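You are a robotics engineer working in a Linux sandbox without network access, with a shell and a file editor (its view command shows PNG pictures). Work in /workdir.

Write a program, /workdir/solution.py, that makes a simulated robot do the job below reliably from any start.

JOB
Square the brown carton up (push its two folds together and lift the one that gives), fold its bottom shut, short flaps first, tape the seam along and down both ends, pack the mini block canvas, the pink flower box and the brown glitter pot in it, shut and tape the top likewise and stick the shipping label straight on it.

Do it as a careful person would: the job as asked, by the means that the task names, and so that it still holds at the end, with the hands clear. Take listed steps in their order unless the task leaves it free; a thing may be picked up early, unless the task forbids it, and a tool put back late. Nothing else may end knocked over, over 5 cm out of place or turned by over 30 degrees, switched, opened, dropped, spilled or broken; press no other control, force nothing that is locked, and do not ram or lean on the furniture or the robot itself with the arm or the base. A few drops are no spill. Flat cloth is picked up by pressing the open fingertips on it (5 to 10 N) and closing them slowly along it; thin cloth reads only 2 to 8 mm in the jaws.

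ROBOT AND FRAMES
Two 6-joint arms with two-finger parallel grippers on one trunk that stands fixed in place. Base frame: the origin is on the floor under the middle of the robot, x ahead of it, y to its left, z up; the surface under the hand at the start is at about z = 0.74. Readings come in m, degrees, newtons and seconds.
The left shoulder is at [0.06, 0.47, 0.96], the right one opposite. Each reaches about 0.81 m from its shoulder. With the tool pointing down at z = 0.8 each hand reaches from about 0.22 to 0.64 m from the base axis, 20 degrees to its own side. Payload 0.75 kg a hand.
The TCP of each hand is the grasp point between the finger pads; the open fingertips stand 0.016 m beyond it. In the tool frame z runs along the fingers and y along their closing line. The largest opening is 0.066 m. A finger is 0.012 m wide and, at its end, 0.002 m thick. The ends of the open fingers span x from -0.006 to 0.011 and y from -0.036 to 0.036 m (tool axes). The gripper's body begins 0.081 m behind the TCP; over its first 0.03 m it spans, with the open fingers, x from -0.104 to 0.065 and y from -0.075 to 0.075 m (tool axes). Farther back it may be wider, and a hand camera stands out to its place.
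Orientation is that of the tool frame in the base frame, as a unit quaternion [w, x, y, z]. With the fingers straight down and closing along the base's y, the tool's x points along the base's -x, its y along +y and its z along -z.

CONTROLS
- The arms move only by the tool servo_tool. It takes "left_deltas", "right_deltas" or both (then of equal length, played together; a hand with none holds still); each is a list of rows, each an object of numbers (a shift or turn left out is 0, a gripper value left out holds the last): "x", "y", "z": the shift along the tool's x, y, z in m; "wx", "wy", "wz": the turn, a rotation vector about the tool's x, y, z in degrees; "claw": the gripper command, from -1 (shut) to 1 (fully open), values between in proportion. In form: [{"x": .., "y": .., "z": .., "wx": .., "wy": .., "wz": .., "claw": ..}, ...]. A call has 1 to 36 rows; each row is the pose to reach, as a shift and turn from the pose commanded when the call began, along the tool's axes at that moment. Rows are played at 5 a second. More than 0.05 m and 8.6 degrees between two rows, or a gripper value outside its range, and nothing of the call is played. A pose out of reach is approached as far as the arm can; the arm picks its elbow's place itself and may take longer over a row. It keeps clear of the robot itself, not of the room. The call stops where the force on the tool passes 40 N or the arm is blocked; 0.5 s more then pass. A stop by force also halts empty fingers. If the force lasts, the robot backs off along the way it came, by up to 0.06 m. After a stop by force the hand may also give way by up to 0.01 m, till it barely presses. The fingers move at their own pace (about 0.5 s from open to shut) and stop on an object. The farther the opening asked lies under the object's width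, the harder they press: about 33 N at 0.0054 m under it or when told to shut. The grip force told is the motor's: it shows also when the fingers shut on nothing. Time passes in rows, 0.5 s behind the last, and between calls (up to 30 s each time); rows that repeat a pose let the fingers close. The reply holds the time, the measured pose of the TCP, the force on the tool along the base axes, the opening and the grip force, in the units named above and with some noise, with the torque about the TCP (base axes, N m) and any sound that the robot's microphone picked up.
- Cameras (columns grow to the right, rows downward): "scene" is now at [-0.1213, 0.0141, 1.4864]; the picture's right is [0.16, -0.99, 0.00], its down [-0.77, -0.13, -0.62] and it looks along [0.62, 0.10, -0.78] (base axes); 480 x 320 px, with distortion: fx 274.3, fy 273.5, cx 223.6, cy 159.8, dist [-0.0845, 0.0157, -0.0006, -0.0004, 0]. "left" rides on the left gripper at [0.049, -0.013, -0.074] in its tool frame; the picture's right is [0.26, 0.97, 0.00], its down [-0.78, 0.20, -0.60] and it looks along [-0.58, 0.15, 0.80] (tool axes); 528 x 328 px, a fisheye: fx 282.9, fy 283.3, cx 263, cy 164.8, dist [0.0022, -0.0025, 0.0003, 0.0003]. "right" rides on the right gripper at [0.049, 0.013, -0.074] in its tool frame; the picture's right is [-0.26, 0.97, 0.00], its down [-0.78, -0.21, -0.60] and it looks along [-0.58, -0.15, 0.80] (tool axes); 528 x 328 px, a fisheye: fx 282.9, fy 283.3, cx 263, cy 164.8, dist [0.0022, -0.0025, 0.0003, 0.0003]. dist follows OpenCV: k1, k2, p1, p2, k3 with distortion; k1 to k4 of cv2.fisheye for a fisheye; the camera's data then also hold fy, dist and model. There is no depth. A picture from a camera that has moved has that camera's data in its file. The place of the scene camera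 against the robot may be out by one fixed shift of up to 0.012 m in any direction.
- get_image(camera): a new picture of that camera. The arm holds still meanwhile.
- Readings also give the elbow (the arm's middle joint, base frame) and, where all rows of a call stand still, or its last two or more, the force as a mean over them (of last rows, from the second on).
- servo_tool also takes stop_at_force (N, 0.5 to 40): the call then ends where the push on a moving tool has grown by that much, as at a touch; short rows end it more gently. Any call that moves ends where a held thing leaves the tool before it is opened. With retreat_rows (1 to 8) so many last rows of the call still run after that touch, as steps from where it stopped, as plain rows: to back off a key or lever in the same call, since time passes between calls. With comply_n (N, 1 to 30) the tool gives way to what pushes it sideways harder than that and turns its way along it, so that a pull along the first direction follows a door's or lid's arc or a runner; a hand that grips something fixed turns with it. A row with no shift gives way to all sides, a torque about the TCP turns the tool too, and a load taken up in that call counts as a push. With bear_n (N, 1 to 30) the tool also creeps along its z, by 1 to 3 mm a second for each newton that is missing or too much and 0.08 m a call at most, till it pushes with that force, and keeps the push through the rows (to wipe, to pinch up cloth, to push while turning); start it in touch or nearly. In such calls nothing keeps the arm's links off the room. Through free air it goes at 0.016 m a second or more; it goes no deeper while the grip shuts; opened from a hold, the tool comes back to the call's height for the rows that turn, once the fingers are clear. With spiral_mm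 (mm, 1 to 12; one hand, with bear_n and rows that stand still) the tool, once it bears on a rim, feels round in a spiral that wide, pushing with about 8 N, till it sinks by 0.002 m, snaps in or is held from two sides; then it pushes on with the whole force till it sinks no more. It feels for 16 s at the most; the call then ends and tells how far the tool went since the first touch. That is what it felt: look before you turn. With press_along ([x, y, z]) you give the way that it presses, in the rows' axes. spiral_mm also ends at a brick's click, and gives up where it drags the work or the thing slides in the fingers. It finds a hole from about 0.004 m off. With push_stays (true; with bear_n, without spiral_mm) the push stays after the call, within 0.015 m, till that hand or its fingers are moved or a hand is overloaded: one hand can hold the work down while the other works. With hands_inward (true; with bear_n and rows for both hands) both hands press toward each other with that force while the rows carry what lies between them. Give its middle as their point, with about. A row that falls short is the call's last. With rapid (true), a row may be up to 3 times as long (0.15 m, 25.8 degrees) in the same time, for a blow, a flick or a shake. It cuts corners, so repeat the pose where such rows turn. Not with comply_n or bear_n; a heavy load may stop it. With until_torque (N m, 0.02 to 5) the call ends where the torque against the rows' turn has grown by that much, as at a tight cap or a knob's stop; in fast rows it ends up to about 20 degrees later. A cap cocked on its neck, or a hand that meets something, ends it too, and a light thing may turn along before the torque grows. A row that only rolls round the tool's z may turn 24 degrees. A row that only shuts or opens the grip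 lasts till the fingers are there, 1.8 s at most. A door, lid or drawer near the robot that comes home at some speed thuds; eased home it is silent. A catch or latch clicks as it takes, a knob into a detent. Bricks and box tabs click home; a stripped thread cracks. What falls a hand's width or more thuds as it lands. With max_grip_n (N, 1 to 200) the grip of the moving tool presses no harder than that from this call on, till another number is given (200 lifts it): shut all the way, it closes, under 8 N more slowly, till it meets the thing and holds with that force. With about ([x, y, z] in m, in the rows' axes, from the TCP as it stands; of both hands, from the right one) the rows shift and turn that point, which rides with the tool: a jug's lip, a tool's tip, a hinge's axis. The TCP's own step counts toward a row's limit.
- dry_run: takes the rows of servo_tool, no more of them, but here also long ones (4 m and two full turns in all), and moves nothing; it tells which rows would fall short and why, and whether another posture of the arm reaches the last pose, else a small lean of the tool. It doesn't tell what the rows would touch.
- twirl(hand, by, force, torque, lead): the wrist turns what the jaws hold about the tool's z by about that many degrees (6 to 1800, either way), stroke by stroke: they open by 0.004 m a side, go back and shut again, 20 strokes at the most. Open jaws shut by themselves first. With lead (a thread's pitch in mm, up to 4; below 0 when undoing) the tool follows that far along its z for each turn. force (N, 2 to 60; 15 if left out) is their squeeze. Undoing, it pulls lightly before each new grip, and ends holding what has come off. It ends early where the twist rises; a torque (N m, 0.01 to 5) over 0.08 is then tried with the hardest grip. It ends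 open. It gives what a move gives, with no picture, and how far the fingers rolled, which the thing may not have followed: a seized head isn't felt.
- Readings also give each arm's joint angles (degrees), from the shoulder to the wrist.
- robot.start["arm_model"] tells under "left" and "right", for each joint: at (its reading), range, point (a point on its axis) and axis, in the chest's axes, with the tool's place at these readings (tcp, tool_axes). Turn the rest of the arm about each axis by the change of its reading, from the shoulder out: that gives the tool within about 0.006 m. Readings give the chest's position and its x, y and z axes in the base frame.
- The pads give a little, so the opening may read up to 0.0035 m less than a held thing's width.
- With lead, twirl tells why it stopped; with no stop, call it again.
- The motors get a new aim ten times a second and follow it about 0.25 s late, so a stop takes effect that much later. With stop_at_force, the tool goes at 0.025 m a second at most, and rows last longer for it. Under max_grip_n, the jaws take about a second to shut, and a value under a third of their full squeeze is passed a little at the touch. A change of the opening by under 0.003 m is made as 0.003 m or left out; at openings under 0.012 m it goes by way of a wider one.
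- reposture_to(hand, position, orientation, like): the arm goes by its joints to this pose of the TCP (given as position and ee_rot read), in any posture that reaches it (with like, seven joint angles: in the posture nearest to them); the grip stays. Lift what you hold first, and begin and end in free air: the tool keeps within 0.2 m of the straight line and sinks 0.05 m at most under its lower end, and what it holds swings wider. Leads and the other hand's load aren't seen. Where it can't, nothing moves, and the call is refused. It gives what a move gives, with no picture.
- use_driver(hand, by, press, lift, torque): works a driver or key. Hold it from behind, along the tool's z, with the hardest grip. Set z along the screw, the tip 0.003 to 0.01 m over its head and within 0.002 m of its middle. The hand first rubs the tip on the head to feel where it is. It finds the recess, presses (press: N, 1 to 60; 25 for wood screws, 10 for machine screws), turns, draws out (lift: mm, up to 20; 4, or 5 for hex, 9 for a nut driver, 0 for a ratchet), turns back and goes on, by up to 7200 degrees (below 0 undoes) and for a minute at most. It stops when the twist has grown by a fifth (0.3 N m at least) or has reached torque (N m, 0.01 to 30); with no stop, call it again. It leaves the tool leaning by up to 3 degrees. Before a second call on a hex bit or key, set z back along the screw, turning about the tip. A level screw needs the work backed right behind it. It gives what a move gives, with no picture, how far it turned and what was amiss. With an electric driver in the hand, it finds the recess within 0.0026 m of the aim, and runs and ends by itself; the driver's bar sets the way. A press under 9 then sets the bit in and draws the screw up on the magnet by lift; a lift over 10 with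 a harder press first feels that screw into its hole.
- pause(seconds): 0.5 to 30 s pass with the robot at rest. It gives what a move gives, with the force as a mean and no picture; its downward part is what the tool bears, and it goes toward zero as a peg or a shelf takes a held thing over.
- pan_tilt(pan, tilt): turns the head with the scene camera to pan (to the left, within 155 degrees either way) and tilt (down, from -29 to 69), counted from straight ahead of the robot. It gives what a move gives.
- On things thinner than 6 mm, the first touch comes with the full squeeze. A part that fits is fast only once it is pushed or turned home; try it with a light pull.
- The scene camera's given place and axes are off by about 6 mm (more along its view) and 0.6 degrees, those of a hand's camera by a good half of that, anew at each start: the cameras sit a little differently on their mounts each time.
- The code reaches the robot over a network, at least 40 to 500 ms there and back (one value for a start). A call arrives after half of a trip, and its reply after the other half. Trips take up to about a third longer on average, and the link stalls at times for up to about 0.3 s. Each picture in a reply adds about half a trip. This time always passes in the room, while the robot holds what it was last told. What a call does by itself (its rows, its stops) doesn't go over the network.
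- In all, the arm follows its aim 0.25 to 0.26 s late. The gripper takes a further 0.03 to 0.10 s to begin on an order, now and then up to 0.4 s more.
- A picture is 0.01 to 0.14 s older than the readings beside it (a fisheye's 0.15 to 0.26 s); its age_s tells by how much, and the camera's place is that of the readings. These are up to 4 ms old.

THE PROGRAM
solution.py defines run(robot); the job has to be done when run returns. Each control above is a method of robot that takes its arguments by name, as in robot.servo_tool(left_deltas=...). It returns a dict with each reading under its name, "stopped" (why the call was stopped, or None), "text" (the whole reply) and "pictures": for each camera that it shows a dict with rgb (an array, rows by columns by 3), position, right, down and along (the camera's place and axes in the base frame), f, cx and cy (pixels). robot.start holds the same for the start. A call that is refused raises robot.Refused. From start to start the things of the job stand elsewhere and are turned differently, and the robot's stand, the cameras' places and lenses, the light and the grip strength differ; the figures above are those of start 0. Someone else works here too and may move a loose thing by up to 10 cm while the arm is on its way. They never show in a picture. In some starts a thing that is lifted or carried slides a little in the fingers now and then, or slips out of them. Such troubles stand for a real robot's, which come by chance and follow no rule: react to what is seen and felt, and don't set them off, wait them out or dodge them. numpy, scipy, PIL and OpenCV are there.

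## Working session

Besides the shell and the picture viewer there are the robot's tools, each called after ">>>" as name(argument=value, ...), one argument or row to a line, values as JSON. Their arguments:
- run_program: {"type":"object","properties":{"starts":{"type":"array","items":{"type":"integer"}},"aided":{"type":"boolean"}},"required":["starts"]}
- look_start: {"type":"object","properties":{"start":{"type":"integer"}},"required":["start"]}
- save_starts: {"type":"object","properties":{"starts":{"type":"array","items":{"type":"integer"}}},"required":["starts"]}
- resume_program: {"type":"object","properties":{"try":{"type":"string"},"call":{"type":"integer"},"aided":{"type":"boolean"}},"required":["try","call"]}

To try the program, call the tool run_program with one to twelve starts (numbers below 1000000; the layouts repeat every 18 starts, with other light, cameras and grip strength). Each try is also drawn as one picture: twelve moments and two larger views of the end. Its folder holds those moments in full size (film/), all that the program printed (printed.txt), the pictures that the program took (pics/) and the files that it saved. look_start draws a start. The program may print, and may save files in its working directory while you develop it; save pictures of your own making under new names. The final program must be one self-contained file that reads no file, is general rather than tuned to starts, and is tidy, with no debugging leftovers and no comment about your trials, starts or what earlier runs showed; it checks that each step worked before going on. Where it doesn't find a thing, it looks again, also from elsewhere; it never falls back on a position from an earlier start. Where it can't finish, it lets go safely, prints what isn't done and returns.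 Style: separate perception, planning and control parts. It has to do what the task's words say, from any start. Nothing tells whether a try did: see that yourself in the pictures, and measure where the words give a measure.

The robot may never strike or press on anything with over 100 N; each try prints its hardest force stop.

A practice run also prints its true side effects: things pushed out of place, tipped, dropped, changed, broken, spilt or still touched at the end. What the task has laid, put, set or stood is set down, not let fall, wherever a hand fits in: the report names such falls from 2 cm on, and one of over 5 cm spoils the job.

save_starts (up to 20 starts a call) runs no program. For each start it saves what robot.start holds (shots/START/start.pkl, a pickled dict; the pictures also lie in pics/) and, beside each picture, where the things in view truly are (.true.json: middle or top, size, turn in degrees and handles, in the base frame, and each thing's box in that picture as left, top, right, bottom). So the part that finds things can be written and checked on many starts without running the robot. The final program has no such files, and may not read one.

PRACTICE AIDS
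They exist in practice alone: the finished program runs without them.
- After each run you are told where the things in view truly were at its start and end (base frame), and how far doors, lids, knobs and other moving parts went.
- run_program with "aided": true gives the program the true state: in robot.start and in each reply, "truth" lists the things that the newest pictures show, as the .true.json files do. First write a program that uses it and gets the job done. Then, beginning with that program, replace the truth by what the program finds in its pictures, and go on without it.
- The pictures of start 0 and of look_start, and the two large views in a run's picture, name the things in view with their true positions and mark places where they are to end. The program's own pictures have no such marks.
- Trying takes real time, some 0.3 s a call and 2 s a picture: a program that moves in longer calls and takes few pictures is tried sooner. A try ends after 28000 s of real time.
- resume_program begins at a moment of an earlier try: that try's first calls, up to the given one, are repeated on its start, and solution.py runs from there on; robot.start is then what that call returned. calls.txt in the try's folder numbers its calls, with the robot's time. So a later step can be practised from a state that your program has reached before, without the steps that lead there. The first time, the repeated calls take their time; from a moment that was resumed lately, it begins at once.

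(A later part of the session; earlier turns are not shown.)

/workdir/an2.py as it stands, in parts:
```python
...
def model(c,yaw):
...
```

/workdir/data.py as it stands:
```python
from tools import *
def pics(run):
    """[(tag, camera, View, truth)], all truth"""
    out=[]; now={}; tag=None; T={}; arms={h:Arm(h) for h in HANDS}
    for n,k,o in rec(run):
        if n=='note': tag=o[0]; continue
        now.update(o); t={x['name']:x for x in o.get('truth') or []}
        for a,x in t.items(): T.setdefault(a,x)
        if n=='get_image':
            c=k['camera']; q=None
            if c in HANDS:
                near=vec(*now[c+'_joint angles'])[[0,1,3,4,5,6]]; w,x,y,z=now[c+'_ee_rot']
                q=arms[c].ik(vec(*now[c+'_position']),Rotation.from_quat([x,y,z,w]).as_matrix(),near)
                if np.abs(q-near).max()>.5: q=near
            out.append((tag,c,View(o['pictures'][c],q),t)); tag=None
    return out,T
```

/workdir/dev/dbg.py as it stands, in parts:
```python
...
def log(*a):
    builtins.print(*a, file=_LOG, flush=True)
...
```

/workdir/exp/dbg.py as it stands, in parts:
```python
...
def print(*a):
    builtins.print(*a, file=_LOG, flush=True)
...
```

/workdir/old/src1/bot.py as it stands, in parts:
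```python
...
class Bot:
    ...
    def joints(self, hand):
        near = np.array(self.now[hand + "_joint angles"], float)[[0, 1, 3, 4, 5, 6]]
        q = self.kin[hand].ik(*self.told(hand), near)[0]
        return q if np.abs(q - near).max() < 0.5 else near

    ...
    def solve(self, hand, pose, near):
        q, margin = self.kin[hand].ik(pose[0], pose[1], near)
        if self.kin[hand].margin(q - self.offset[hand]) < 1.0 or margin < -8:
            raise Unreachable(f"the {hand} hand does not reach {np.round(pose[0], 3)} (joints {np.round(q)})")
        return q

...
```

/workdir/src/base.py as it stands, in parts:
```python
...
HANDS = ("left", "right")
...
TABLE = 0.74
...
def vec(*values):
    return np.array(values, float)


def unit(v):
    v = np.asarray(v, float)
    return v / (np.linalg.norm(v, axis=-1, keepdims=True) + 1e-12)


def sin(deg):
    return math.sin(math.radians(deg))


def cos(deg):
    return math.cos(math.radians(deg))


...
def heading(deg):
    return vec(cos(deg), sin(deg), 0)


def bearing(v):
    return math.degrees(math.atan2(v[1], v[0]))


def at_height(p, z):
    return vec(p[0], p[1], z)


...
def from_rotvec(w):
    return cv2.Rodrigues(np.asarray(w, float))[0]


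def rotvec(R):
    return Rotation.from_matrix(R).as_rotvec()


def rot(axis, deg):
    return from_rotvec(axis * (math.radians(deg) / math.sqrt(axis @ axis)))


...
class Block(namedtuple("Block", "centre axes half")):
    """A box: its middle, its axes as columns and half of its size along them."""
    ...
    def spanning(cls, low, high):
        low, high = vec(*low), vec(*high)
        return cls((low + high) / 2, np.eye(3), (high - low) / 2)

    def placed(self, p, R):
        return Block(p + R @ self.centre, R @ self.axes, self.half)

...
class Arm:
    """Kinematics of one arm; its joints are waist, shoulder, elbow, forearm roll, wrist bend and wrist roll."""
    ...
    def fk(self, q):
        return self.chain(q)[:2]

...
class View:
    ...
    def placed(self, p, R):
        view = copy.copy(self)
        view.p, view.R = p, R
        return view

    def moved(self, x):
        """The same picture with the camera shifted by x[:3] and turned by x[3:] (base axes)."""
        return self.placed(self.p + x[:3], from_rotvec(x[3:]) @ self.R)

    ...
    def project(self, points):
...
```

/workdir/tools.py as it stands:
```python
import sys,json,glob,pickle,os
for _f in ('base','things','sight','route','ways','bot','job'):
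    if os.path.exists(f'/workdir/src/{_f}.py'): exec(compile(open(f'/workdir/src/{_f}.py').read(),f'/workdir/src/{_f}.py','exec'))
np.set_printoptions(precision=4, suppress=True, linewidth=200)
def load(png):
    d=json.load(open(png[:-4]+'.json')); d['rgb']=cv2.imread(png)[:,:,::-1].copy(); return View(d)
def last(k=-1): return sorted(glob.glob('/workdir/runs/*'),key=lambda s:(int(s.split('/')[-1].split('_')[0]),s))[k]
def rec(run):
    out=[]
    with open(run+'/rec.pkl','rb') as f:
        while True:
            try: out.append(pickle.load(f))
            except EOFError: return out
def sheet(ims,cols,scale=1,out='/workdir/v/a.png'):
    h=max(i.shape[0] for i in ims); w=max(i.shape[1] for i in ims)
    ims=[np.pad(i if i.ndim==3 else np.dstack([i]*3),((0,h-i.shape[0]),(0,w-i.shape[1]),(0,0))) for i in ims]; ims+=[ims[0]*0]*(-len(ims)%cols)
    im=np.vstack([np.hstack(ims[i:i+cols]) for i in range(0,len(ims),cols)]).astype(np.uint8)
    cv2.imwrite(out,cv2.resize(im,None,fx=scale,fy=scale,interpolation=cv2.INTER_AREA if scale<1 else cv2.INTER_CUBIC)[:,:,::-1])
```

View /workdir/v/a.png

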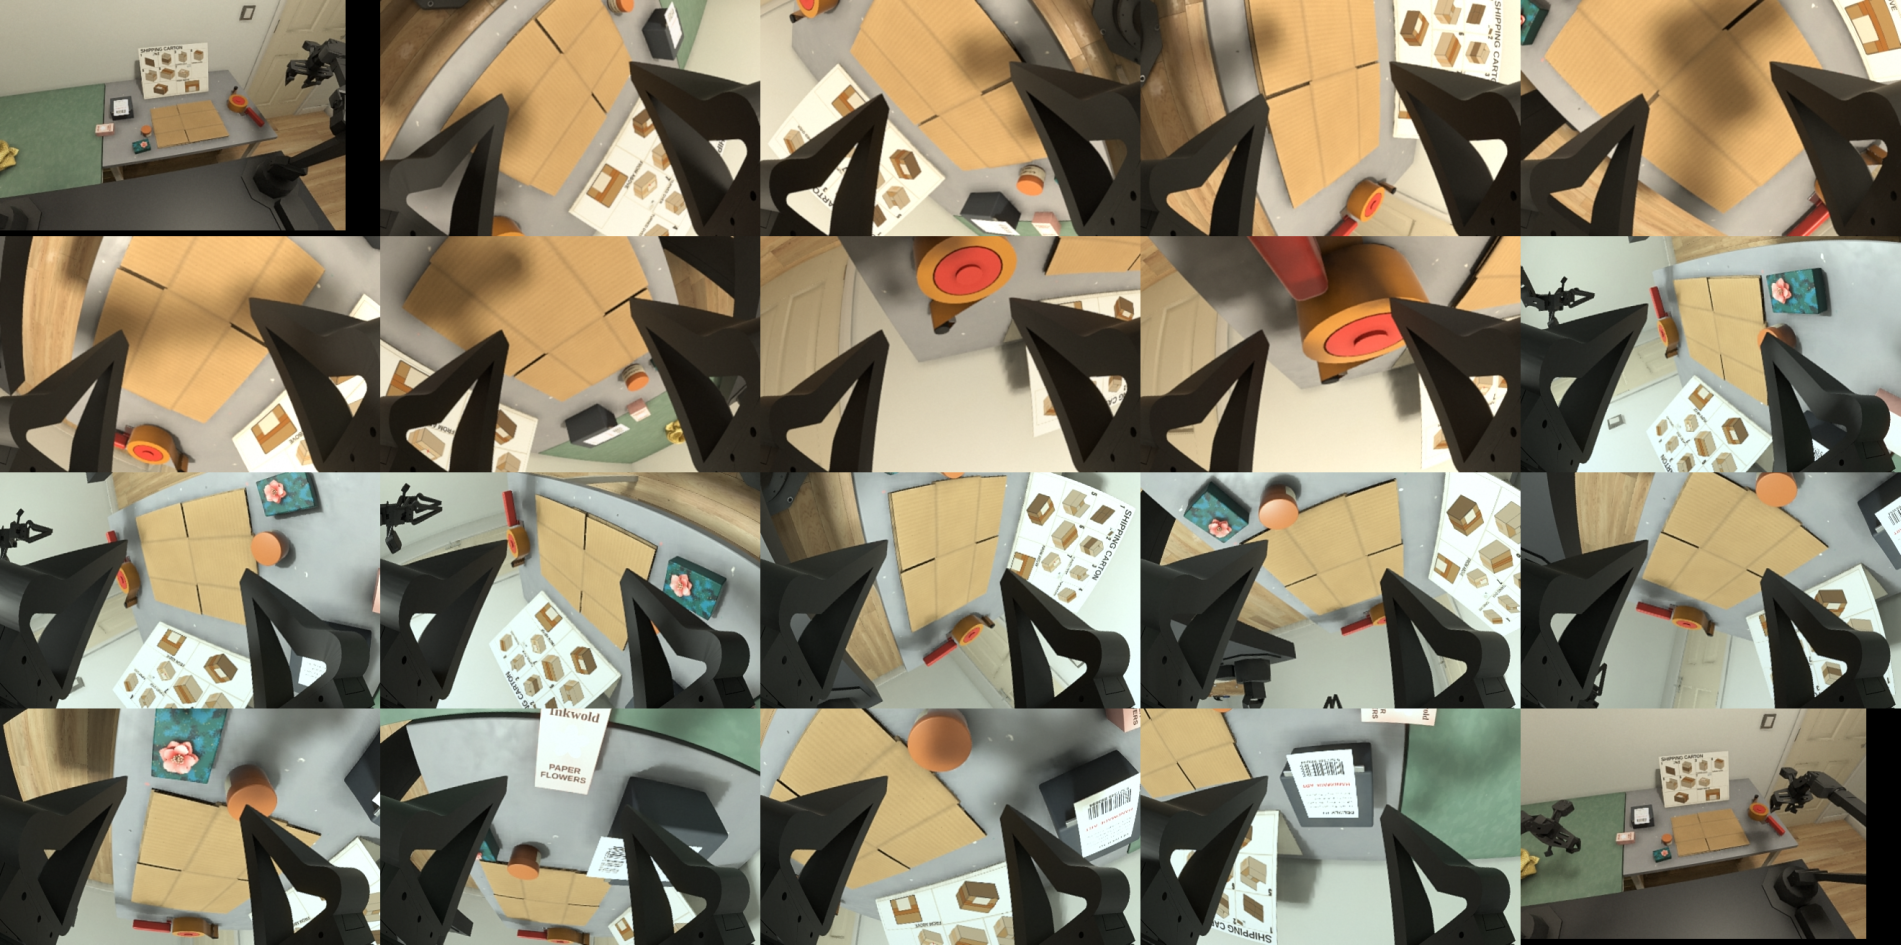

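```bash
cd /workdir; cat > src/things.py <<'E'
# ======================================================================================
# The things of the job
# ======================================================================================

LENGTH, WIDTH, HEIGHT, FLAP, BOARD = 0.22, 0.16, 0.111, 0.08, 0.0035
END = LENGTH / 2 + BOARD  # from the carton's middle to the outside of an end wall
FLANK = WIDTH / 2 + BOARD
LID = HEIGHT / 2 + BOARD  # ... to the outside of its shut flaps
LEGS = HEIGHT / 2 + FLAP  # ... to the edge of its open long flaps
SHORT_HINGE, LONG_HINGE = HEIGHT / 2 - BOARD, HEIGHT / 2
CORNERS = np.array(list(itertools.product((-1.0, 1.0), repeat=3)))


def corners(block):
    return block.centre + CORNERS * block.half @ block.axes.T


def disc(centre, radius, count=20):
    turns = np.linspace(0, 2 * np.pi, count, endpoint=False)
    return centre + radius * np.column_stack([np.cos(turns), np.sin(turns), 0 * turns])


def cylinder(x, y, radius, low, high):
    return np.vstack([disc(vec(x, y, low), radius), disc(vec(x, y, high), radius)])


class Placed(namedtuple("Placed", "p yaw")):
    """Where a thing stands and how it is turned."""

    @property
    def R(self):
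        return rot(Z, self.yaw)

    def at(self, points):
        return self.p + np.asarray(points, float) @ self.R.T

    def nudged(self, x):
        return Placed(self.p + vec(x[0], x[1], 0), self.yaw + x[2])


class Carton(namedtuple("Carton", "centre axes angle flaps")):
    """The carton as a tube with flaps.

    Its axes point to the left end wall, to the back wall and to the top. The angle is that between
    the front wall and the left one: nearly 0 when it is flat. Flaps maps (end, kind) to the degrees
    that a pair is folded in, with end 1 for the top and -1 for the bottom.
    """

    @classmethod
    def resting(cls, p, yaw, up, angle=90.0, flaps=None):
        """On the table, with the back wall up (up: "back" or "front") or an end up ("top" or "bottom")."""
        flaps = flaps or {(end, kind): 0.0 for end in (1, -1) for kind in ("short", "long")}
        a = heading(yaw)
        n = {"back": Z, "front": -Z, "top": np.cross(Z, a), "bottom": np.cross(a, Z)}[up]
        down = {"top": -1, "bottom": 1}.get(up)
        rise = WIDTH / 2 * sin(angle) + BOARD if down is None else LID if flaps[down, "long"] > 45 else LEGS
        return cls(at_height(p, TABLE + rise), np.column_stack([a, n, np.cross(a, n)]), angle, flaps)

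    @property
    def along(self):
        return self.axes[:, 0]

    @property
    def yaw(self):
        return bearing(self.along)

    @property
    def up(self):
        """Which of its sides is up."""
        n, u = self.axes[2, 1:]
        return ("back" if n > 0 else "front") if abs(n) > abs(u) else ("top" if u > 0 else "bottom")

    @property
    def upper(self):
        return 1 if self.up == "top" else -1

    def folded(self, kind, degrees):
        return self._replace(flaps={**self.flaps, (self.upper, kind): degrees})

    def nudged(self, x):
        """Shifted by x[:2], turned by x[2] and with its angle changed by x[3], if that is given."""
        return Carton.resting(self.centre + vec(x[0], x[1], 0), self.yaw + x[2], self.up,
                              self.angle + (x[3] if len(x) > 3 else 0), self.flaps)

    def at(self, s, n, z):
        """A point of the standing carton: along its seam, across it away from the robot, and above its middle."""
        return self.centre + self.along * s + np.cross(self.along, Z) * n + Z * z

    def walls(self):
        """For each wall: its kind, its middle, its direction, its outward normal and its length."""
        a, n, _ = self.axes.T
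        slant, out = n * sin(self.angle) - a * cos(self.angle), a * sin(self.angle) + n * cos(self.angle)
        for s in (1, -1):
            yield "long", self.centre + slant * s * WIDTH / 2 + n * s * BOARD / 2, a, n * s, LENGTH
            yield "short", self.centre + a * s * LENGTH / 2 + out * s * BOARD / 2, slant, out * s, WIDTH

    def panels(self):
        u, blocks = self.axes[:, 2], []
        for kind, middle, way, out, length in self.walls():
            hinge = LONG_HINGE if kind == "long" else SHORT_HINGE
            blocks.append(Block(middle, np.column_stack([way, out, u]), vec(length / 2 + BOARD / 2, BOARD / 2, hinge)))
            for end in (1, -1):
                fold = self.flaps[end, kind]
                reach, face = u * end * cos(fold) - out * sin(fold), out * cos(fold) + u * end * sin(fold)
                blocks.append(Block(middle + u * end * hinge + reach * FLAP / 2, np.column_stack([way, face, reach]),
                                    vec(length / 2 - 0.003, BOARD / 2, FLAP / 2)))
        return blocks

    def solids(self):
        return [corners(block) for block in self.panels()]

    def bounds(self):
        local = (np.vstack(self.solids()) - self.centre) @ self.axes
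        return Block.spanning(local.min(0), local.max(0)).placed(self.centre, self.axes)


class Flat(Placed):
    """The flat carton, by the middle of its outline on the table; its x axis points to the left fold."""
    FOLD, CREASE, HIGH, LOW = (LENGTH + WIDTH) / 2, (LENGTH - WIDTH) / 2, 0.0126, 0.0068

    def nudged(self, x):
        return Flat(*super().nudged(x))

    def solids(self):
        def sheet(near, far, half, heights):
            return self.at([(x, y, z) for x, top in zip((near, far), heights) for y in (-half, half) for z in (top - BOARD, top)])
        return [sheet(-self.FOLD, self.CREASE, LEGS, (self.HIGH, self.HIGH)),
                sheet(self.CREASE, self.FOLD, LEGS - BOARD, (self.HIGH, self.LOW)),
                sheet(-self.CREASE, self.FOLD, LEGS, (BOARD, BOARD))]

    def creases(self):
        """The ends of the lines that show on its upper side."""
        lines = [((self.CREASE, -0.13, self.HIGH - 0.0005), (self.CREASE, 0.13, self.HIGH - 0.0005))]
        for s in (1, -1):
            lines.append(((-self.FOLD, s * LONG_HINGE, self.HIGH), (self.CREASE, s * LONG_HINGE, self.HIGH)))
            lines.append(((self.CREASE, s * SHORT_HINGE, self.HIGH), (self.FOLD, s * SHORT_HINGE, self.LOW)))
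        return self.at(lines)

    def bounds(self):
        return Block.spanning((-self.FOLD, -LEGS, 0), (self.FOLD, LEGS, self.HIGH)).placed(self.p, self.R)
E
cat > src/sight.py <<'E'
# ======================================================================================
# Perception
# ======================================================================================

def ramp(values, low, high):
    return np.clip((values - low) / (high - low), 0, 1)


def sample(image, uv, outside=None):
    border = dict(borderMode=cv2.BORDER_REPLICATE) if outside is None else dict(borderValue=outside)
    return cv2.remap(image, uv[..., 0].astype(np.float32), uv[..., 1].astype(np.float32), cv2.INTER_LINEAR, **border)


def level_grid(centre, half, cell):
    """Points of a level square; rows run along x and columns along y."""
    steps = np.arange(-round(half / cell), round(half / cell) + 1) * cell
    return centre + steps[:, None, None] * X + steps[None, :, None] * Y


def table_colour(views):
    """The colour that a camera gives to the grey table, scaled to a green of 1."""
    ground = level_grid(vec(0.48, -0.17, TABLE), 0.36, 0.005)[36:-36]
    logs = np.log(np.vstack([sample(v.rgb, v.project(ground), 0).reshape(-1, 3) for v in views]) + 1.0)
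    logs = logs[(logs.min(1) > math.log(60)) & (logs.max(1) < math.log(235))]
    logs -= logs[:, 1:2]
    warmth = logs[:, 0] - logs[:, 2]
    counts, edges = np.histogram(warmth, 40, (-0.8, 1.2))
    counts = np.convolve(counts, [1, 2, 1], "same")
    peaks = [k for k in range(1, 39) if counts[k] >= max(counts[k - 1], counts[k + 1], 0.3 * counts.max())]
    return np.exp(np.median(logs[np.abs(warmth - edges[peaks[0]] - 0.025) < 0.1], axis=0))


class Shot:
    """A picture freed of its colour cast, and how far each pixel looks like one thing or another."""

    def __init__(self, view, cast):
        self.view = view
        self.rgb = cv2.GaussianBlur(view.rgb.astype(np.float32), (0, 0), 0.6) / cast.astype(np.float32)
        logs = np.log(self.rgb + 6)
        self.light = logs.mean(2)
        self.warmth = logs[..., 0] - logs[..., 2]
        self.redness = logs[..., 0] - logs[..., 1]
        black = (self.rgb.max(2) < 78) & (np.abs(self.warmth) < 0.38) & (np.abs(self.redness) < 0.22)
        size = 9 if view.fisheye else 3
        black = cv2.morphologyEx(black.astype(np.uint8), cv2.MORPH_OPEN, np.ones((size, size), np.uint8))
        self.known = 1 - cv2.dilate(black, np.ones((3, 3), np.uint8)).astype(np.float32)

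    def card(self):
        return ramp(self.warmth, 0.25, 0.5)


def hulls(view, solids):
    """For each convex solid the indices, among all their vertices, of its outline as the camera sees it."""
    c = (np.vstack(solids) - view.p) @ view.R
    flat = (c[:, :2] / np.maximum(c[:, 2:], 0.01)).astype(np.float32)
    starts = np.cumsum([0] + [len(solid) for solid in solids])
    return [a + cv2.convexHull(flat[a:b], returnPoints=False)[:, 0] for a, b in zip(starts, starts[1:])], flat


def outline(view, solids):
    """Samples of the joint outline of convex solids, as weights of their vertices; and the same a little farther on."""
    rings, flat = hulls(view, solids)
    first, second = np.concatenate(rings), np.concatenate([np.roll(ring, -1) for ring in rings])
    uv = view.project(np.vstack(solids))
    counts = np.clip(np.round(np.linalg.norm(uv[second] - uv[first], axis=1) / (8 if view.fisheye else 3)), 0, 60).astype(int)
    counts[(counts == 0) & (np.arange(len(counts)) % 2 == 0)] = 1
    edge = np.repeat(np.arange(len(counts)), counts)
    t = np.concatenate([(np.arange(n) + 0.5) / n for n in counts if n])
    mix = np.eye(len(flat))[first[edge]] * (1 - t[:, None]) + np.eye(len(flat))[second[edge]] * t[:, None]
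    step = (np.eye(len(flat))[second[edge]] - np.eye(len(flat))[first[edge]]) * 0.01
    c = (mix @ np.vstack(solids) - view.p) @ view.R
    beyond = c[:, :2] / np.maximum(c[:, 2:], 0.01) + unit(flat[second] - flat[first])[edge][:, ::-1] * (1, -1) * 3 / view.f[0]
    free = c[:, 2] > 0.03
    for ring in rings:
        side, to = flat[np.roll(ring, -1)] - flat[ring], beyond[:, None] - flat[ring]
        free &= (side[:, 0] * to[..., 1] - side[:, 1] * to[..., 0]).min(1) < 0
    return mix[free], (mix + step)[free]


def profiles(view, points, ahead, reach):
    """Pixels of points on an edge, the edge's outward normals, and offsets along these with their pixels."""
    uv = view.project(points)
    normal = unit(view.project(ahead) - uv)[:, ::-1] * (1, -1)
    offsets = np.arange(-reach - 3, reach + 3.01, 0.5)
    return uv, normal, offsets, uv[:, None] + normal[:, None] * offsets[:, None]


def peak_of(scores, offsets):
    """Where each row of scores is highest, between its samples."""
    k = np.clip(scores.argmax(1), 1, scores.shape[1] - 2)
    a, b, c = (scores[np.arange(len(k)), k + d] for d in (-1, 0, 1))
    return offsets[k] + np.clip((c - a) / (4 * np.maximum(2 * b - a - c, 1e-6)), -0.5, 0.5)


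def along_edge(image, grid, normal):
    tangent = normal[:, None, ::-1] * (-1, 1)
    return sum(sample(image, grid + tangent * k) for k in (-1.5, 0, 1.5)) / 3


def watch_outline(shot, likeness, model, place=None):
    """An observer of the outline of the solids model(x), as seen from the view place(x)."""
    place = place or (lambda x: shot.view)

    def observe(x, reach):
        view, solids = place(x), model(x)
        mix, ahead = outline(view, solids)
        if not len(mix):
            return lambda x: np.zeros(0)
        uv, normal, offsets, grid = profiles(view, mix @ np.vstack(solids), ahead @ np.vstack(solids), reach)
        box = np.ones((1, 6), np.float32) / 6
        like = cv2.filter2D(along_edge(likeness, grid, normal), -1, box, anchor=(0, 0))
        clear = cv2.erode(sample(shot.known, grid, 0), np.ones((1, 11), np.uint8))[:, 6:-6] > 0.5
        score = (like[:, :-12] - like[:, 7:-5]) * clear * (1 - 0.4 * (offsets[6:-6] / reach) ** 2)
        rough = offsets[6:-6][score.argmax(1)]
        colours = along_edge(shot.rgb, grid, normal)
        change = np.linalg.norm(colours[:, 2:] - colours[:, :-2], axis=2)
        found = peak_of(change * ramp(np.abs(offsets[1:-1] - rough[:, None]), 3.0, 1.5), offsets[1:-1])
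        ok = score.max(1) > 0.3
        target, normal, mix = (uv + normal * found[:, None])[ok], normal[ok], mix[ok]
        return lambda x: ((place(x).project(mix @ np.vstack(model(x))) - target) * normal).sum(1)
    return observe


def watch_creases(shot, model, place):
    """An observer of the thin dark lines model(x) on card."""
    t = np.linspace(0.05, 0.95, 18)[:, None, None]

    def points(x, more=0.0):
        lines = model(x)
        return (lines[:, 0] + (lines[:, 1] - lines[:, 0]) * (t + more)).reshape(-1, 3)

    def observe(x, reach):
        uv, normal, offsets, grid = profiles(place(x), points(x), points(x, 0.01), reach + 1)
        light, card = along_edge(shot.light, grid, normal), sample(shot.card() * shot.known, grid, 0)
        even = (np.minimum(card[:, 16:], card[:, :-16]) > 0.8) & (np.abs(light[:, 16:] - light[:, :-16]) < 0.12)
        score = ((light[:, 16:] + light[:, :-16]) / 2 - light[:, 8:-8]) * even
        ok = (score.max(1) > 0.03) & (reach < 20)
        target = uv + normal * peak_of(score, offsets[8:-8])[:, None]
        return lambda x: ((place(x).project(points(x)) - target) * normal).sum(1)[ok]
    return observe


def adjust(observers, spread, reaches):
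    """The parameters, about zero with this spread, that suit the observers best; and the errors left, in pixels."""
    spread = np.asarray(spread, float)
    x = np.zeros(len(spread))
    for reach in reaches:
        measures = [observe(x, reach) for observe in observers]

        def errors(x):
            return np.concatenate([measure(x) for measure in measures])

        r = errors(x)
        J = np.column_stack([(errors(x + dx) - r) / 1e-3 for dx in np.diag(spread) * 1e-3])
        step, scale = np.zeros(len(x)), max(0.6, reach / 5)
        for _ in range(8):
            w = 1 / (scale ** 2 + (r + J @ step) ** 2) / 8
            step = -np.linalg.solve(J.T @ (J * w[:, None]) + np.eye(len(x)), J.T @ (w * r) + x / spread)
        x = x + step * spread
    return x, np.abs(errors(x))


def search(shot, likeness, thing, span, turns, z, cell=0.004, ring=0.016):
    """The thing, shifted by up to span and turned by one of turns, where it fits best; and how well, at most 1."""
    view, best = shot.view, (thing, -1.0)
    centre = at_height(np.vstack(thing.solids()).mean(0), z)

    def cast(solid):
        return view.p + (solid - view.p) * ((z - view.p[2]) / (solid[:, 2:] - view.p[2]))

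    shadows = [[cast(solid) - centre for solid in thing.nudged((0, 0, turn)).solids()] for turn in turns]
    n = math.ceil((max(np.abs(solid).max() for solids in shadows for solid in solids) + ring) / cell)
    m = round(span / cell)
    signed = sample((2 * likeness - 1) * shot.known, view.project(level_grid(centre, (n + m) * cell, cell)), 0)
    for turn, solids in zip(turns, shadows):
        mask = np.zeros((2 * n + 1, 2 * n + 1), np.uint8)
        for solid in solids:
            cv2.fillConvexPoly(mask, cv2.convexHull(np.round((solid[:, 1::-1] / cell + n) * 16).astype(np.int32)), 1, shift=4)
        kernel = cv2.getStructuringElement(cv2.MORPH_ELLIPSE, (2 * round(ring / cell) + 1,) * 2)
        around = cv2.dilate(mask, kernel) - mask
        template = (0.6 * mask / mask.sum() - 0.4 * around / around.sum()).astype(np.float32)
        _, score, _, (j, i) = cv2.minMaxLoc(cv2.matchTemplate(signed.astype(np.float32), template, cv2.TM_CCORR))
        if score > best[1]:
            best = thing.nudged(((i - m) * cell, (j - m) * cell, turn)), score
    return best


def find_flat(shot, guess=None):
    """The flat carton, or None."""
    turns = np.arange(-60, 61, 4)
    flat, score = search(shot, shot.card(), guess or Flat(vec(0.44, -0.18, TABLE), 90), 0.24, turns, TABLE + 0.01)
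    x, _ = adjust([watch_outline(shot, shot.card(), lambda x: flat.nudged(x).solids())], (0.02, 0.02, 5), (5, 3, 2))
    return flat.nudged(x) if score > 0.4 else None


def calibrate(arms, flat, scene, shots):
    """Finds how the arms' joints and the cameras are off, from pictures of the flat carton.

    Sets the arms' offsets and mounts, and returns the error of the scene camera and how many pixels the fit is off.
    """
    def watch(shot, place):
        return [watch_outline(shot, shot.card(), lambda x: flat.nudged(x).solids(), place),
                watch_creases(shot, lambda x: flat.nudged(x).creases(), place)]

    def on_arm(shot, hand, k):
        return lambda x: shot.view.on_arm(arms[hand], x[k:k + 6], x[k + 6:k + 12])

    observers = watch(scene, lambda x: scene.view.moved(x[3:9]))
    spread = [0.02, 0.02, 2] + [0.008] * 3 + [0.012] * 3
    for hand in HANDS:
        for shot in shots[hand]:
            observers += watch(shot, on_arm(shot, hand, len(spread)))
        spread += [1.5, 1.5, 1.5, 4, 4, 4] + [0.003] * 3 + [0.006] * 3
    x, errors = adjust(observers, spread, (45, 36, 28, 20, 14, 9, 6, 4, 3, 3))
    for k, hand in zip((9, 21), HANDS):
        arms[hand].offset, arms[hand].mount = x[k:k + 6], x[k + 6:k + 12]
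    return x[3:9], errors, flat.nudged(x)
E
cat > t_cal.py <<'E'
from data import *
import time
def draw(shot,view,solids,im=None,col=(0,0,255)):
    im=np.clip(shot.rgb,0,255).astype(np.uint8) if im is None else im
    mix,_=outline(view,solids)
    for a in view.project(mix@np.vstack(solids)): cv2.circle(im,(int(round(a[0])),int(round(a[1]))),1 if view.fisheye else 0,col,-1)
    return im
def trueflat(T):
    t=T['brown carton']; return Flat(at_height(np.array(t['centre'])+.08*heading(t['yaw']),TABLE),t['yaw']+180)
if __name__=='__main__':
  ims=[]
  for run in sys.argv[1:]:
    P,T=pics(run); t0=time.time(); arms={h:Arm(h) for h in HANDS}
    cast={c:table_colour([v for t,k,v,_ in P if k==c and t in('first','calib')]) for c in HANDS+('scene',)}
    scene=Shot(P[0][2],cast['scene']); flat=find_flat(scene); tf=trueflat(T)
    shots={h:[Shot(v,cast[h]) for t,k,v,_ in P if k==h and t=='calib'] for h in HANDS}
    head,err,fl=calibrate(arms,flat,scene,shots)
    print(run[-2:],'first',((flat.p-tf.p)[:2]*1000).round(),'after',((fl.p-tf.p)[:2]*1000).round(1),round(fl.yaw-tf.yaw,1),'n',len(err),'med',np.median(err).round(2),'<1',(err<1).mean().round(2),'L',arms['left'].offset.round(1),'R',arms['right'].offset.round(1),'head',(head*vec(1e3,1e3,1e3,57,57,57)).round(1),round(time.time()-t0))
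    pickle.dump((arms['left'].offset,arms['left'].mount,arms['right'].offset,arms['right'].mount,head,cast),open(run+'/cal.pkl','wb'))
    if len(sys.argv)==2 or run==sys.argv[1]:
        for h in HANDS:
            for s in shots[h]:
                v=s.view.on_arm(arms[h],arms[h].offset,arms[h].mount); im=draw(s,v,fl.solids())
                for l in fl.creases():
                    for a in v.project(np.linspace(l[0],l[1],8)): cv2.circle(im,(int(round(a[0])),int(round(a[1]))),1,(255,0,0),-1)
                ims.append(im)
  sheet(ims,4,.9)
E
python3 t_cal.py runs/071_start{4,0,1,2,3,5,6,7,8}
```

```text
t4 first [-10.   4.] after [-4.1  1. ] 0.5 n 2317 med 0.46 <1 0.76 L [ 0.8 -0.  -0.  -2.8  1.6 -3.3] R [ 0.   0.3 -0.2  0.5  1.5  2.8] head [-5.7  2.3 10.  -0.2 -0.3 -0.3] 2
t0 first [ 9. 11.] after [-0.8  1.9] -0.1 n 2254 med 0.6 <1 0.67 L [ 1.9  0.6 -0.  -6.1 -0.4 -0.3] R [ 0.5  0.7 -1.2 -1.4  2.2  4.9] head [-10.9  -0.1  13.2  -0.4   0.3  -0.4] 2
t1 first [ 3. -1.] after [ 1.5 -3.3] -0.4 n 2134 med 0.74 <1 0.59 L [ 0.5  0.7 -0.6  0.  -1.7  1.3] R [-0.8  0.2 -0.5  1.5 -0.1  4.7] head [-3.4  1.3  6.1 -0.1 -0.  -0.2] 2
t2 first [11. -2.] after [ 3.7 -8.4] -0.7 n 2306 med 0.78 <1 0.58 L [ 1.4  1.4 -2.  -2.5 -1.4  4.8] R [-1.6  0.9 -0.1  0.3 -0.3 -1.9] head [-0.3 -1.   2.6 -0.1  0.4 -0.3] 2
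t3 first [ 6. -9.] after [ 2.  -4.3] -0.4 n 2280 med 0.4 <1 0.8 L [ 0.2 -0.4  0.3  1.2 -3.5  1.9] R [-1.2 -0.4  0.6  1.2 -0.5 -0.2] head [-11.    5.1  13.6  -0.1  -0.1  -0.1] 3
t5 first [ 8. 14.] after [-1.7 -0.5] 0.2 n 1869 med 0.64 <1 0.61 L [-1.  -0.4  0.9  3.  -0.7 -0.8] R [-0.6 -0.6 -0.3  2.   0.8  2.1] head [-1.3 -5.3  1.3 -0.4  0.4 -0.5] 2
t6 first [-2. -1.] after [4.7 4.8] 1.1 n 2045 med 0.47 <1 0.76 L [-1.1  0.2 -0.3  0.9  1.7 -1. ] R [ 1.2  0.3 -0.3 -1.4 -1.8  1.1] head [ 2.6  3.2  6.9 -0.2  0.1  0.6] 2
t7 first [-3. -5.] after [-0.5 -4.2] -0.3 n 2321 med 0.57 <1 0.67 L [-0.5 -0.1  0.3  2.7 -1.7  1.2] R [-1.   0.2 -0.5  1.1  1.9  0.8] head [ 4.   0.8  1.1  0.2  0.  -0.2] 2
t8 first [-0. 16.] after [-5.8 -8.6] -0.7 n 2303 med 0.43 <1 0.78 L [ 0.6  0.1 -0.   0.4 -0.7  6.6] R [-0.3 -0.   0.8 -3.   1.3  2. ] head [-6.3 -3.6  8.9 -0.9  0.  -1.1] 2
```

View /workdir/v/a.png

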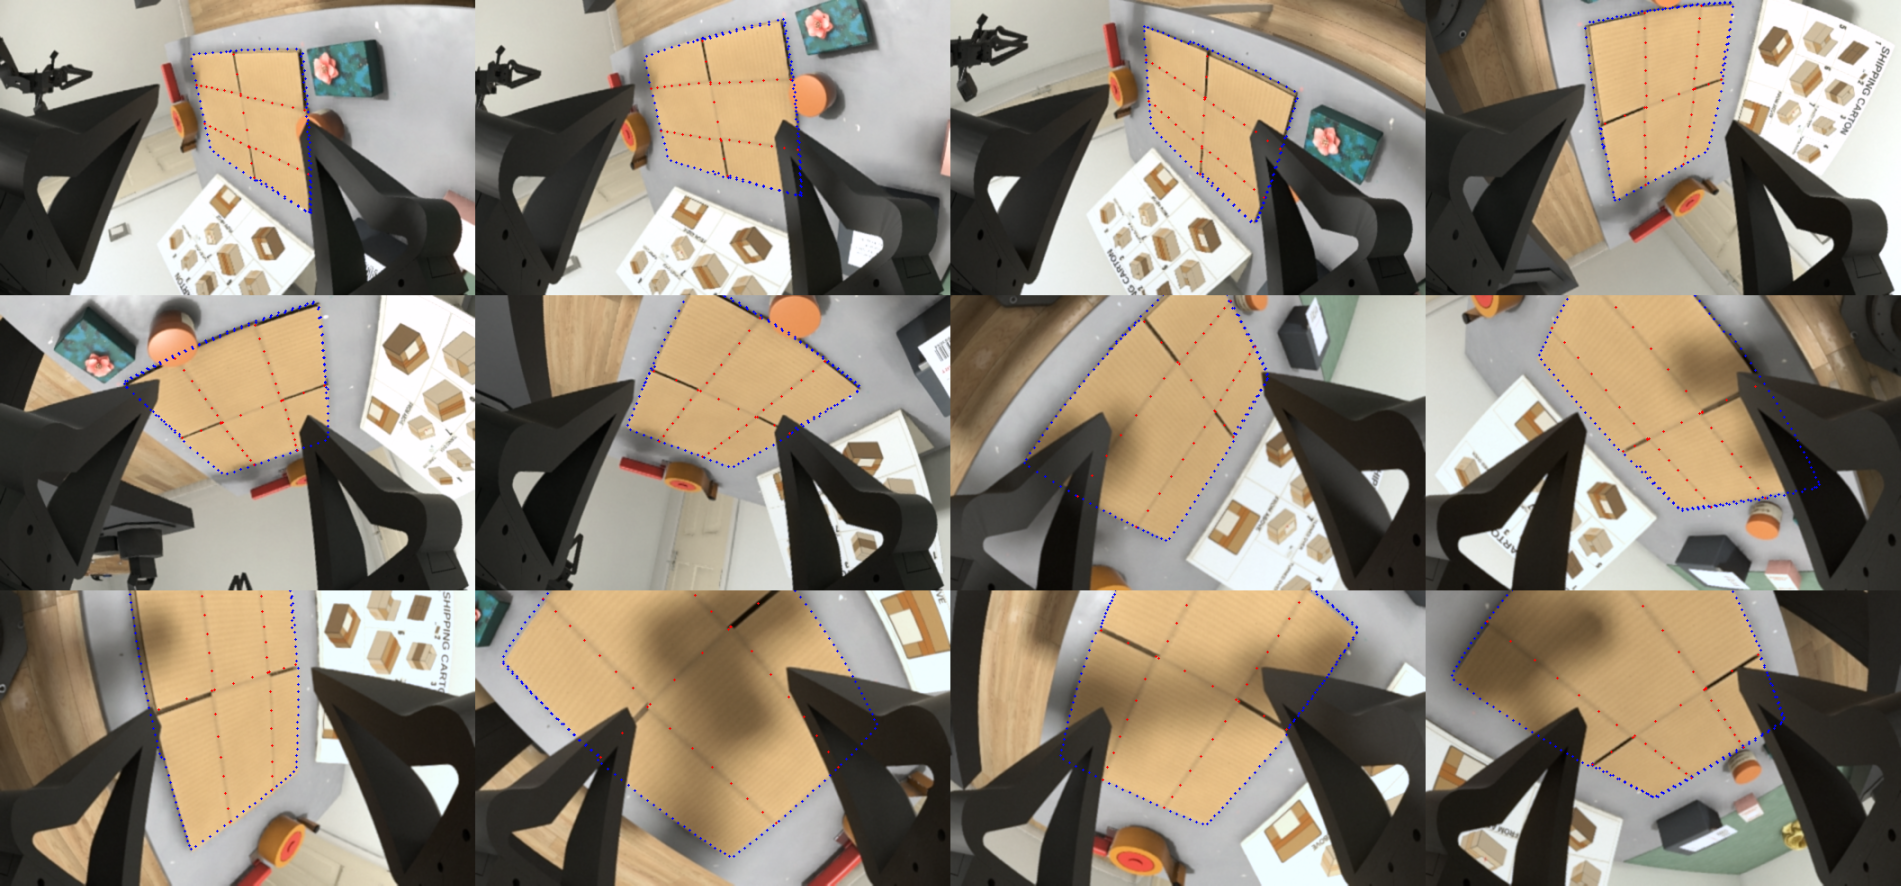

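```bash
cd /workdir; cat > t_cal2.py <<'E'
from t_cal import *
D=[]
for run in sys.argv[1:]:
    P,T=pics(run); arms={h:Arm(h) for h in HANDS}; tf=trueflat(T); C=pickle.load(open(run+'/cal.pkl','rb')); cast=C[5]
    for h,off,mnt in (('left',C[0],C[1]),('right',C[2],C[3])):
        for t,k,v,_ in P:
            if k!=h or t!='calib': continue
            s=Shot(v,cast[h]); v1=v.on_arm(arms[h],off,mnt)
            def place(x):
                R=from_rotvec(x[3:]); c=tf.p; return v1.placed(c+R@(v1.p-c)+x[:3],R@v1.R)
            x,e=adjust([watch_outline(s,s.card(),lambda x:tf.solids(),place),watch_creases(s,lambda x:tf.creases(),place)],[.03]*3+[.05]*3,(14,9,6,4,3,3))
            D.append((run,h,v,place(x),tf.p))
            if run[-1] in '28': print(run[-1],h[0],v.joints.round(),(x[:3]*1000).round(1),np.degrees(x[3:]).round(2),np.median(e).round(2),len(e))
pickle.dump(D,open('v/camtrue.pkl','wb'))
E
python3 t_cal2.py runs/071_start{0,1,2,3,4,5,6,7,8}; python3 - <<'E'
from data import *
for s in range(9):
    L=rec(f'runs/071_start{s}'); print(s,[o['pictures'][k['camera']].get('age_s') for n,k,o in L if n=='get_image'][:6],[l.split()[1] for l in open(f'runs/071_start{s}/calls.txt').readlines()[3:9]])
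E
```

```text
2 l [ 35.  19. 105.  64.  54. -25.] [-3.3 21.7  0.1] [0.48 0.02 0.71] 0.41 184
2 l [37. 38. 56. 41. 83.  6.] [-4.8  5.1  2.1] [-0.94  0.44  1.1 ] 0.37 203
2 l [ 58.  14. 109.  54.  19.  18.] [-7.6  9.3  3.2] [0.66 0.84 0.03] 0.17 178
2 l [ 75.  37.  57. -26.  80. -15.] [-4.7  7.6 -1.4] [-1.25  1.92  0.27] 0.23 162
2 l [ 40.  48.  41.  16.  78. -94.] [-4.3  6.6 -1.9] [0.54 0.49 0.47] 0.36 182
2 l [ 53.  36.  61.  11.  69. -16.] [-2.   8.8  1.8] [-0.29  0.45  0.3 ] 0.3 177
2 r [ -6. -10. 131.  48.  74. -33.] [-3.8 -1.4  0.9] [-0.07  0.26  1.02] 0.25 194
2 r [ 55. -13. 138. -37.  40. -13.] [-1.8 -0.6 -2.7] [ 0.97  1.28 -0.71] 0.28 175
2 r [ 56.  -7. 136. -38.  13. 139.] [-6.9  8.   3.2] [0.56 0.29 1.4 ] 0.29 159
2 r [ 37.  50.  41.  -3. 108. -61.] [-3.9  5.9  1.3] [ 0.27 -0.84  0.01] 0.31 180
2 r [ 40.  13.  97.  -4.  45. 170.] [-3.8 11.6  0.4] [0.46 0.05 1.15] 0.44 179
2 r [  1.  11. 104.  28.  73. -99.] [-4.1  9.1 -0.3] [0.54 0.55 0.64] 0.32 179
8 l [ 35.  19. 105.  67.  55. -31.] [ 4.7 10.4  1.8] [ 0.27 -0.3   0.71] 0.33 186
8 l [37. 37. 58. 44. 80.  2.] [ 7.   6.9 -0.5] [ 0.05 -0.05  0.73] 0.28 185
8 l [ 58.  14. 109.  66.  21.   1.] [5.4 9.  0.1] [ 0.03 -0.08  0.66] 0.41 195
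8 l [ 76.  34.  63. -28.  73. -17.] [ 5.6  9.  -0.6] [-0.18 -0.35  0.74] 0.39 174
8 l [ 40.  46.  45.  20.  74. -93.] [ 5.6  7.9 -0.6] [-0.22 -0.24  1.  ] 0.21 148
8 l [ 54.  34.  64.  14.  64. -22.] [ 6.   8.4 -0. ] [ 0.12 -0.34  0.88] 0.33 170
8 r [ -6. -12. 132.  46.  71. -26.] [3.9 8.4 1.8] [-0.52  0.22  0.59] 0.25 185
8 r [ 55. -11. 135. -35.  46.  -9.] [4.8 7.  1.6] [-0.33 -0.44  0.57] 0.27 171
8 r [ 61.  -7. 137. 122. -24.  -9.] [5.2 8.4 1.2] [-0.67 -0.22  0.61] 0.29 138
8 r [ 41.  39.  63. -17.  91. -89.] [ 5.1  9.5 -1. ] [-0.17 -0.47  0.58] 0.44 172
8 r [30. 23. 80. 17. 71. 94.] [ 4.3 10.8 -0.8] [-0.46 -0.46  0.51] 0.38 147
8 r [  3.  12. 104.  23.  72. -94.] [5.6 9.  0.3] [-0.39 -0.19  0.4 ] 0.3 194
0 [0.039, 0.175, 0.165, 0.159, 0.158, 0.157] ['7.4', '9.9', '10.0', '13.6', '13.7', '18.4']
1 [0.027, 0.253, 0.224, 0.237, 0.249, 0.226] ['7.6', '10.0', '10.1', '13.8', '13.9', '18.5']
2 [0.028, 0.232, 0.213, 0.213, 0.21, 0.216] ['8.0', '10.4', '10.4', '14.3', '14.3', '17.9']
3 [0.093, 0.223, 0.21, 0.224, 0.233, 0.218] ['8.6', '11.4', '11.7', '15.7', '16.1', '20.7']
4 [0.036, 0.214, 0.217, 0.227, 0.228, 0.22] ['7.7', '10.3', '10.6', '14.6', '14.9', '19.3']
5 [0.04, 0.245, 0.214, 0.243, 0.224, 0.219] ['7.7', '10.1', '10.2', '13.9', '13.9', '18.4']
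6 [0.043, 0.247, 0.231, 0.249, 0.235, 0.255] ['7.8', '10.6', '10.8', '15.1', '15.3', '19.1']
7 [0.127, 0.241, 0.247, 0.249, 0.231, 0.226] ['7.5', '10.2', '10.3', '14.1', '14.2', '18.9']
8 [0.106, 0.226, 0.22, 0.234, 0.25, 0.228] ['8.4', '11.1', '11.4', '15.5', '15.7', '20.9']
```

```bash
cd /workdir; cat > t_cal3.py <<'E'
from tools import *
D=pickle.load(open('v/camtrue.pkl','rb'))
for run in sorted({d[0] for d in D}):
  o=run[-1]
  for h in HANDS:
    arm=Arm(h); d=[x for x in D if x[0]==run and x[1]==h]
    for sb in (1e-3,10):
        def f(x):
            out=[]
            for _,_,v,w,c in d:
                u=v.on_arm(arm,x[:6],np.r_[x[6:9]/1000,np.radians(x[9:12])]); R=w.R@u.R.T
                out.append(np.r_[(w.p+R@(c-u.p-x[12:]/1000)-c)*1000,np.degrees(rotvec(R))*3])
            return np.r_[np.ravel(out),x[:6]/4,x[6:9]/3,x[9:12]/.35,x[12:]/sb]
        r=least_squares(f,np.zeros(15),loss='soft_l1'); e=r.fun[:6*len(d)].reshape(-1,6)
        o+=f" {h[0]} cost {r.cost:4.0f} rms {np.sqrt((e[:,:3]**2).mean()):.1f} {np.sqrt((e[:,3:]**2).mean())/3:.2f} m{r.x[6:9].round()}"+(f" base{r.x[12:].round()} |" if sb>1 else '')
  print(o)
E
python3 t_cal3.py
```

```text
0 l cost   33 rms 2.2 0.45 m[-3.  5. -0.] l cost   31 rms 2.2 0.39 m[-3.  2.  0.] base[10.  4. -2.] | r cost   23 rms 1.7 0.43 m[ 3.  3. -3.] r cost   22 rms 1.6 0.43 m[ 3.  3. -4.] base[-1. -1. -2.] |
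1 l cost   28 rms 1.9 0.48 m[ 3.  3. -7.] l cost   24 rms 1.9 0.42 m[-0.  3. -2.] base[ 1. 10.  3.] | r cost   66 rms 5.2 0.73 m[-0.  1. -1.] r cost   63 rms 4.7 0.71 m[-1.  1. -3.] base[-2. -1. -5.] |
2 l cost   45 rms 3.7 0.62 m[ 1.  0. -7.] l cost   40 rms 3.4 0.58 m[-1.  1. -1.] base[-1. 10.  7.] | r cost   39 rms 2.8 0.58 m[-3.  2. -0.] r cost   36 rms 3.0 0.56 m[-2.  2.  0.] base[ 6. -4. -0.] |
3 l cost   20 rms 1.1 0.40 m[ 2.  2. -8.] l cost   13 rms 1.1 0.26 m[-1.  3. -4.] base[-2.  7. -4.] | r cost   15 rms 1.0 0.39 m[-2. -1. -6.] r cost   14 rms 1.0 0.35 m[-2. -0. -6.] base[ 2. -4.  1.] |
4 l cost   39 rms 2.4 0.46 m[  6.   6. -12.] l cost   32 rms 2.3 0.31 m[ 5.  4. -3.] base[ 9. 15.  6.] | r cost   16 rms 0.9 0.45 m[-3.  2. -2.] r cost   14 rms 0.7 0.40 m[-2.  3. -3.] base[ 4. -4. -1.] |
5 l cost   25 rms 1.2 0.54 m[-7.  4.  3.] l cost   22 rms 1.2 0.46 m[-7.  2.  4.] base[ 8.  5. -5.] | r cost   64 rms 4.5 0.70 m[-4. -1.  0.] r cost   56 rms 3.8 0.67 m[-4.  0. -8.] base[ -1.  -3. -10.] |
6 l cost   29 rms 1.3 0.68 m[-4.  1. -8.] l cost   22 rms 1.2 0.49 m[-3.  0. -7.] base[11.  5.  6.] | r cost   26 rms 1.8 0.43 m[-2.  3. -2.] r cost   12 rms 1.1 0.27 m[-3.  0.  1.] base[-8. -2. -2.] |
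7 l cost   25 rms 1.7 0.33 m[  3.  -1. -12.] l cost   22 rms 1.6 0.30 m[ 1.  0. -7.] base[-4.  7.  3.] | r cost   33 rms 2.1 0.56 m[-2.  0.  2.] r cost   24 rms 1.9 0.40 m[-1.  2. -0.] base[10. -6. -3.] |
8 l cost   10 rms 0.9 0.22 m[ 1. -4.  1.] l cost    8 rms 0.9 0.10 m[-1. -4.  1.] base[-3.  1. -4.] | r cost   35 rms 2.1 0.56 m[-2. -1.  8.] r cost   12 rms 0.9 0.25 m[-1. -0.  6.] base[5. 7. 4.] |
```

```bash
cd /workdir; cat > t_fing.py <<'E'
from data import *
ims=[]
for s in range(9):
    P,T=pics(f'runs/071_start{s}'); o=str(s)
    for h in HANDS:
        V=[v for t,k,v,_ in P if k==h]; m=np.sort([v.rgb.mean(2) for v in V],axis=0)[-3]
        arm=Arm(h); p,R=arm.fk(V[0].joints); v=V[0].placed(R.T@(V[0].p-p),R.T@V[0].R)
        im=np.dstack([m]*3).astype(np.uint8); im=cv2.resize(im,None,fx=3,fy=3)
        for sg in (1,-1):
            for pt in ((.0065,.033,.016),(-.003,.033,.016),(.0065,.035,.016),(-.003,.035,.016)):
                a=v.project(vec(*pt)*(1,sg,1))*3+1; cv2.circle(im,(int(a[0]),int(a[1])),2,(255,0,0),-1)
        if s<4: ims.append(im[150:620,330:1260])
        if s==0: print(v.p,v.R)
sheet(ims,2,.8)
E
python3 t_fing.py
```

```text
[ 0.0481 -0.0127 -0.0725] [[ 0.2572 -0.7748 -0.5774]
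 [ 0.9663  0.208   0.1514]
 [ 0.0028 -0.597   0.8023]]
[ 0.0496  0.0128 -0.0722] [[-0.2565 -0.7755 -0.5769]
 [ 0.9665 -0.2076 -0.1506]
 [-0.003  -0.5962  0.8028]]
```

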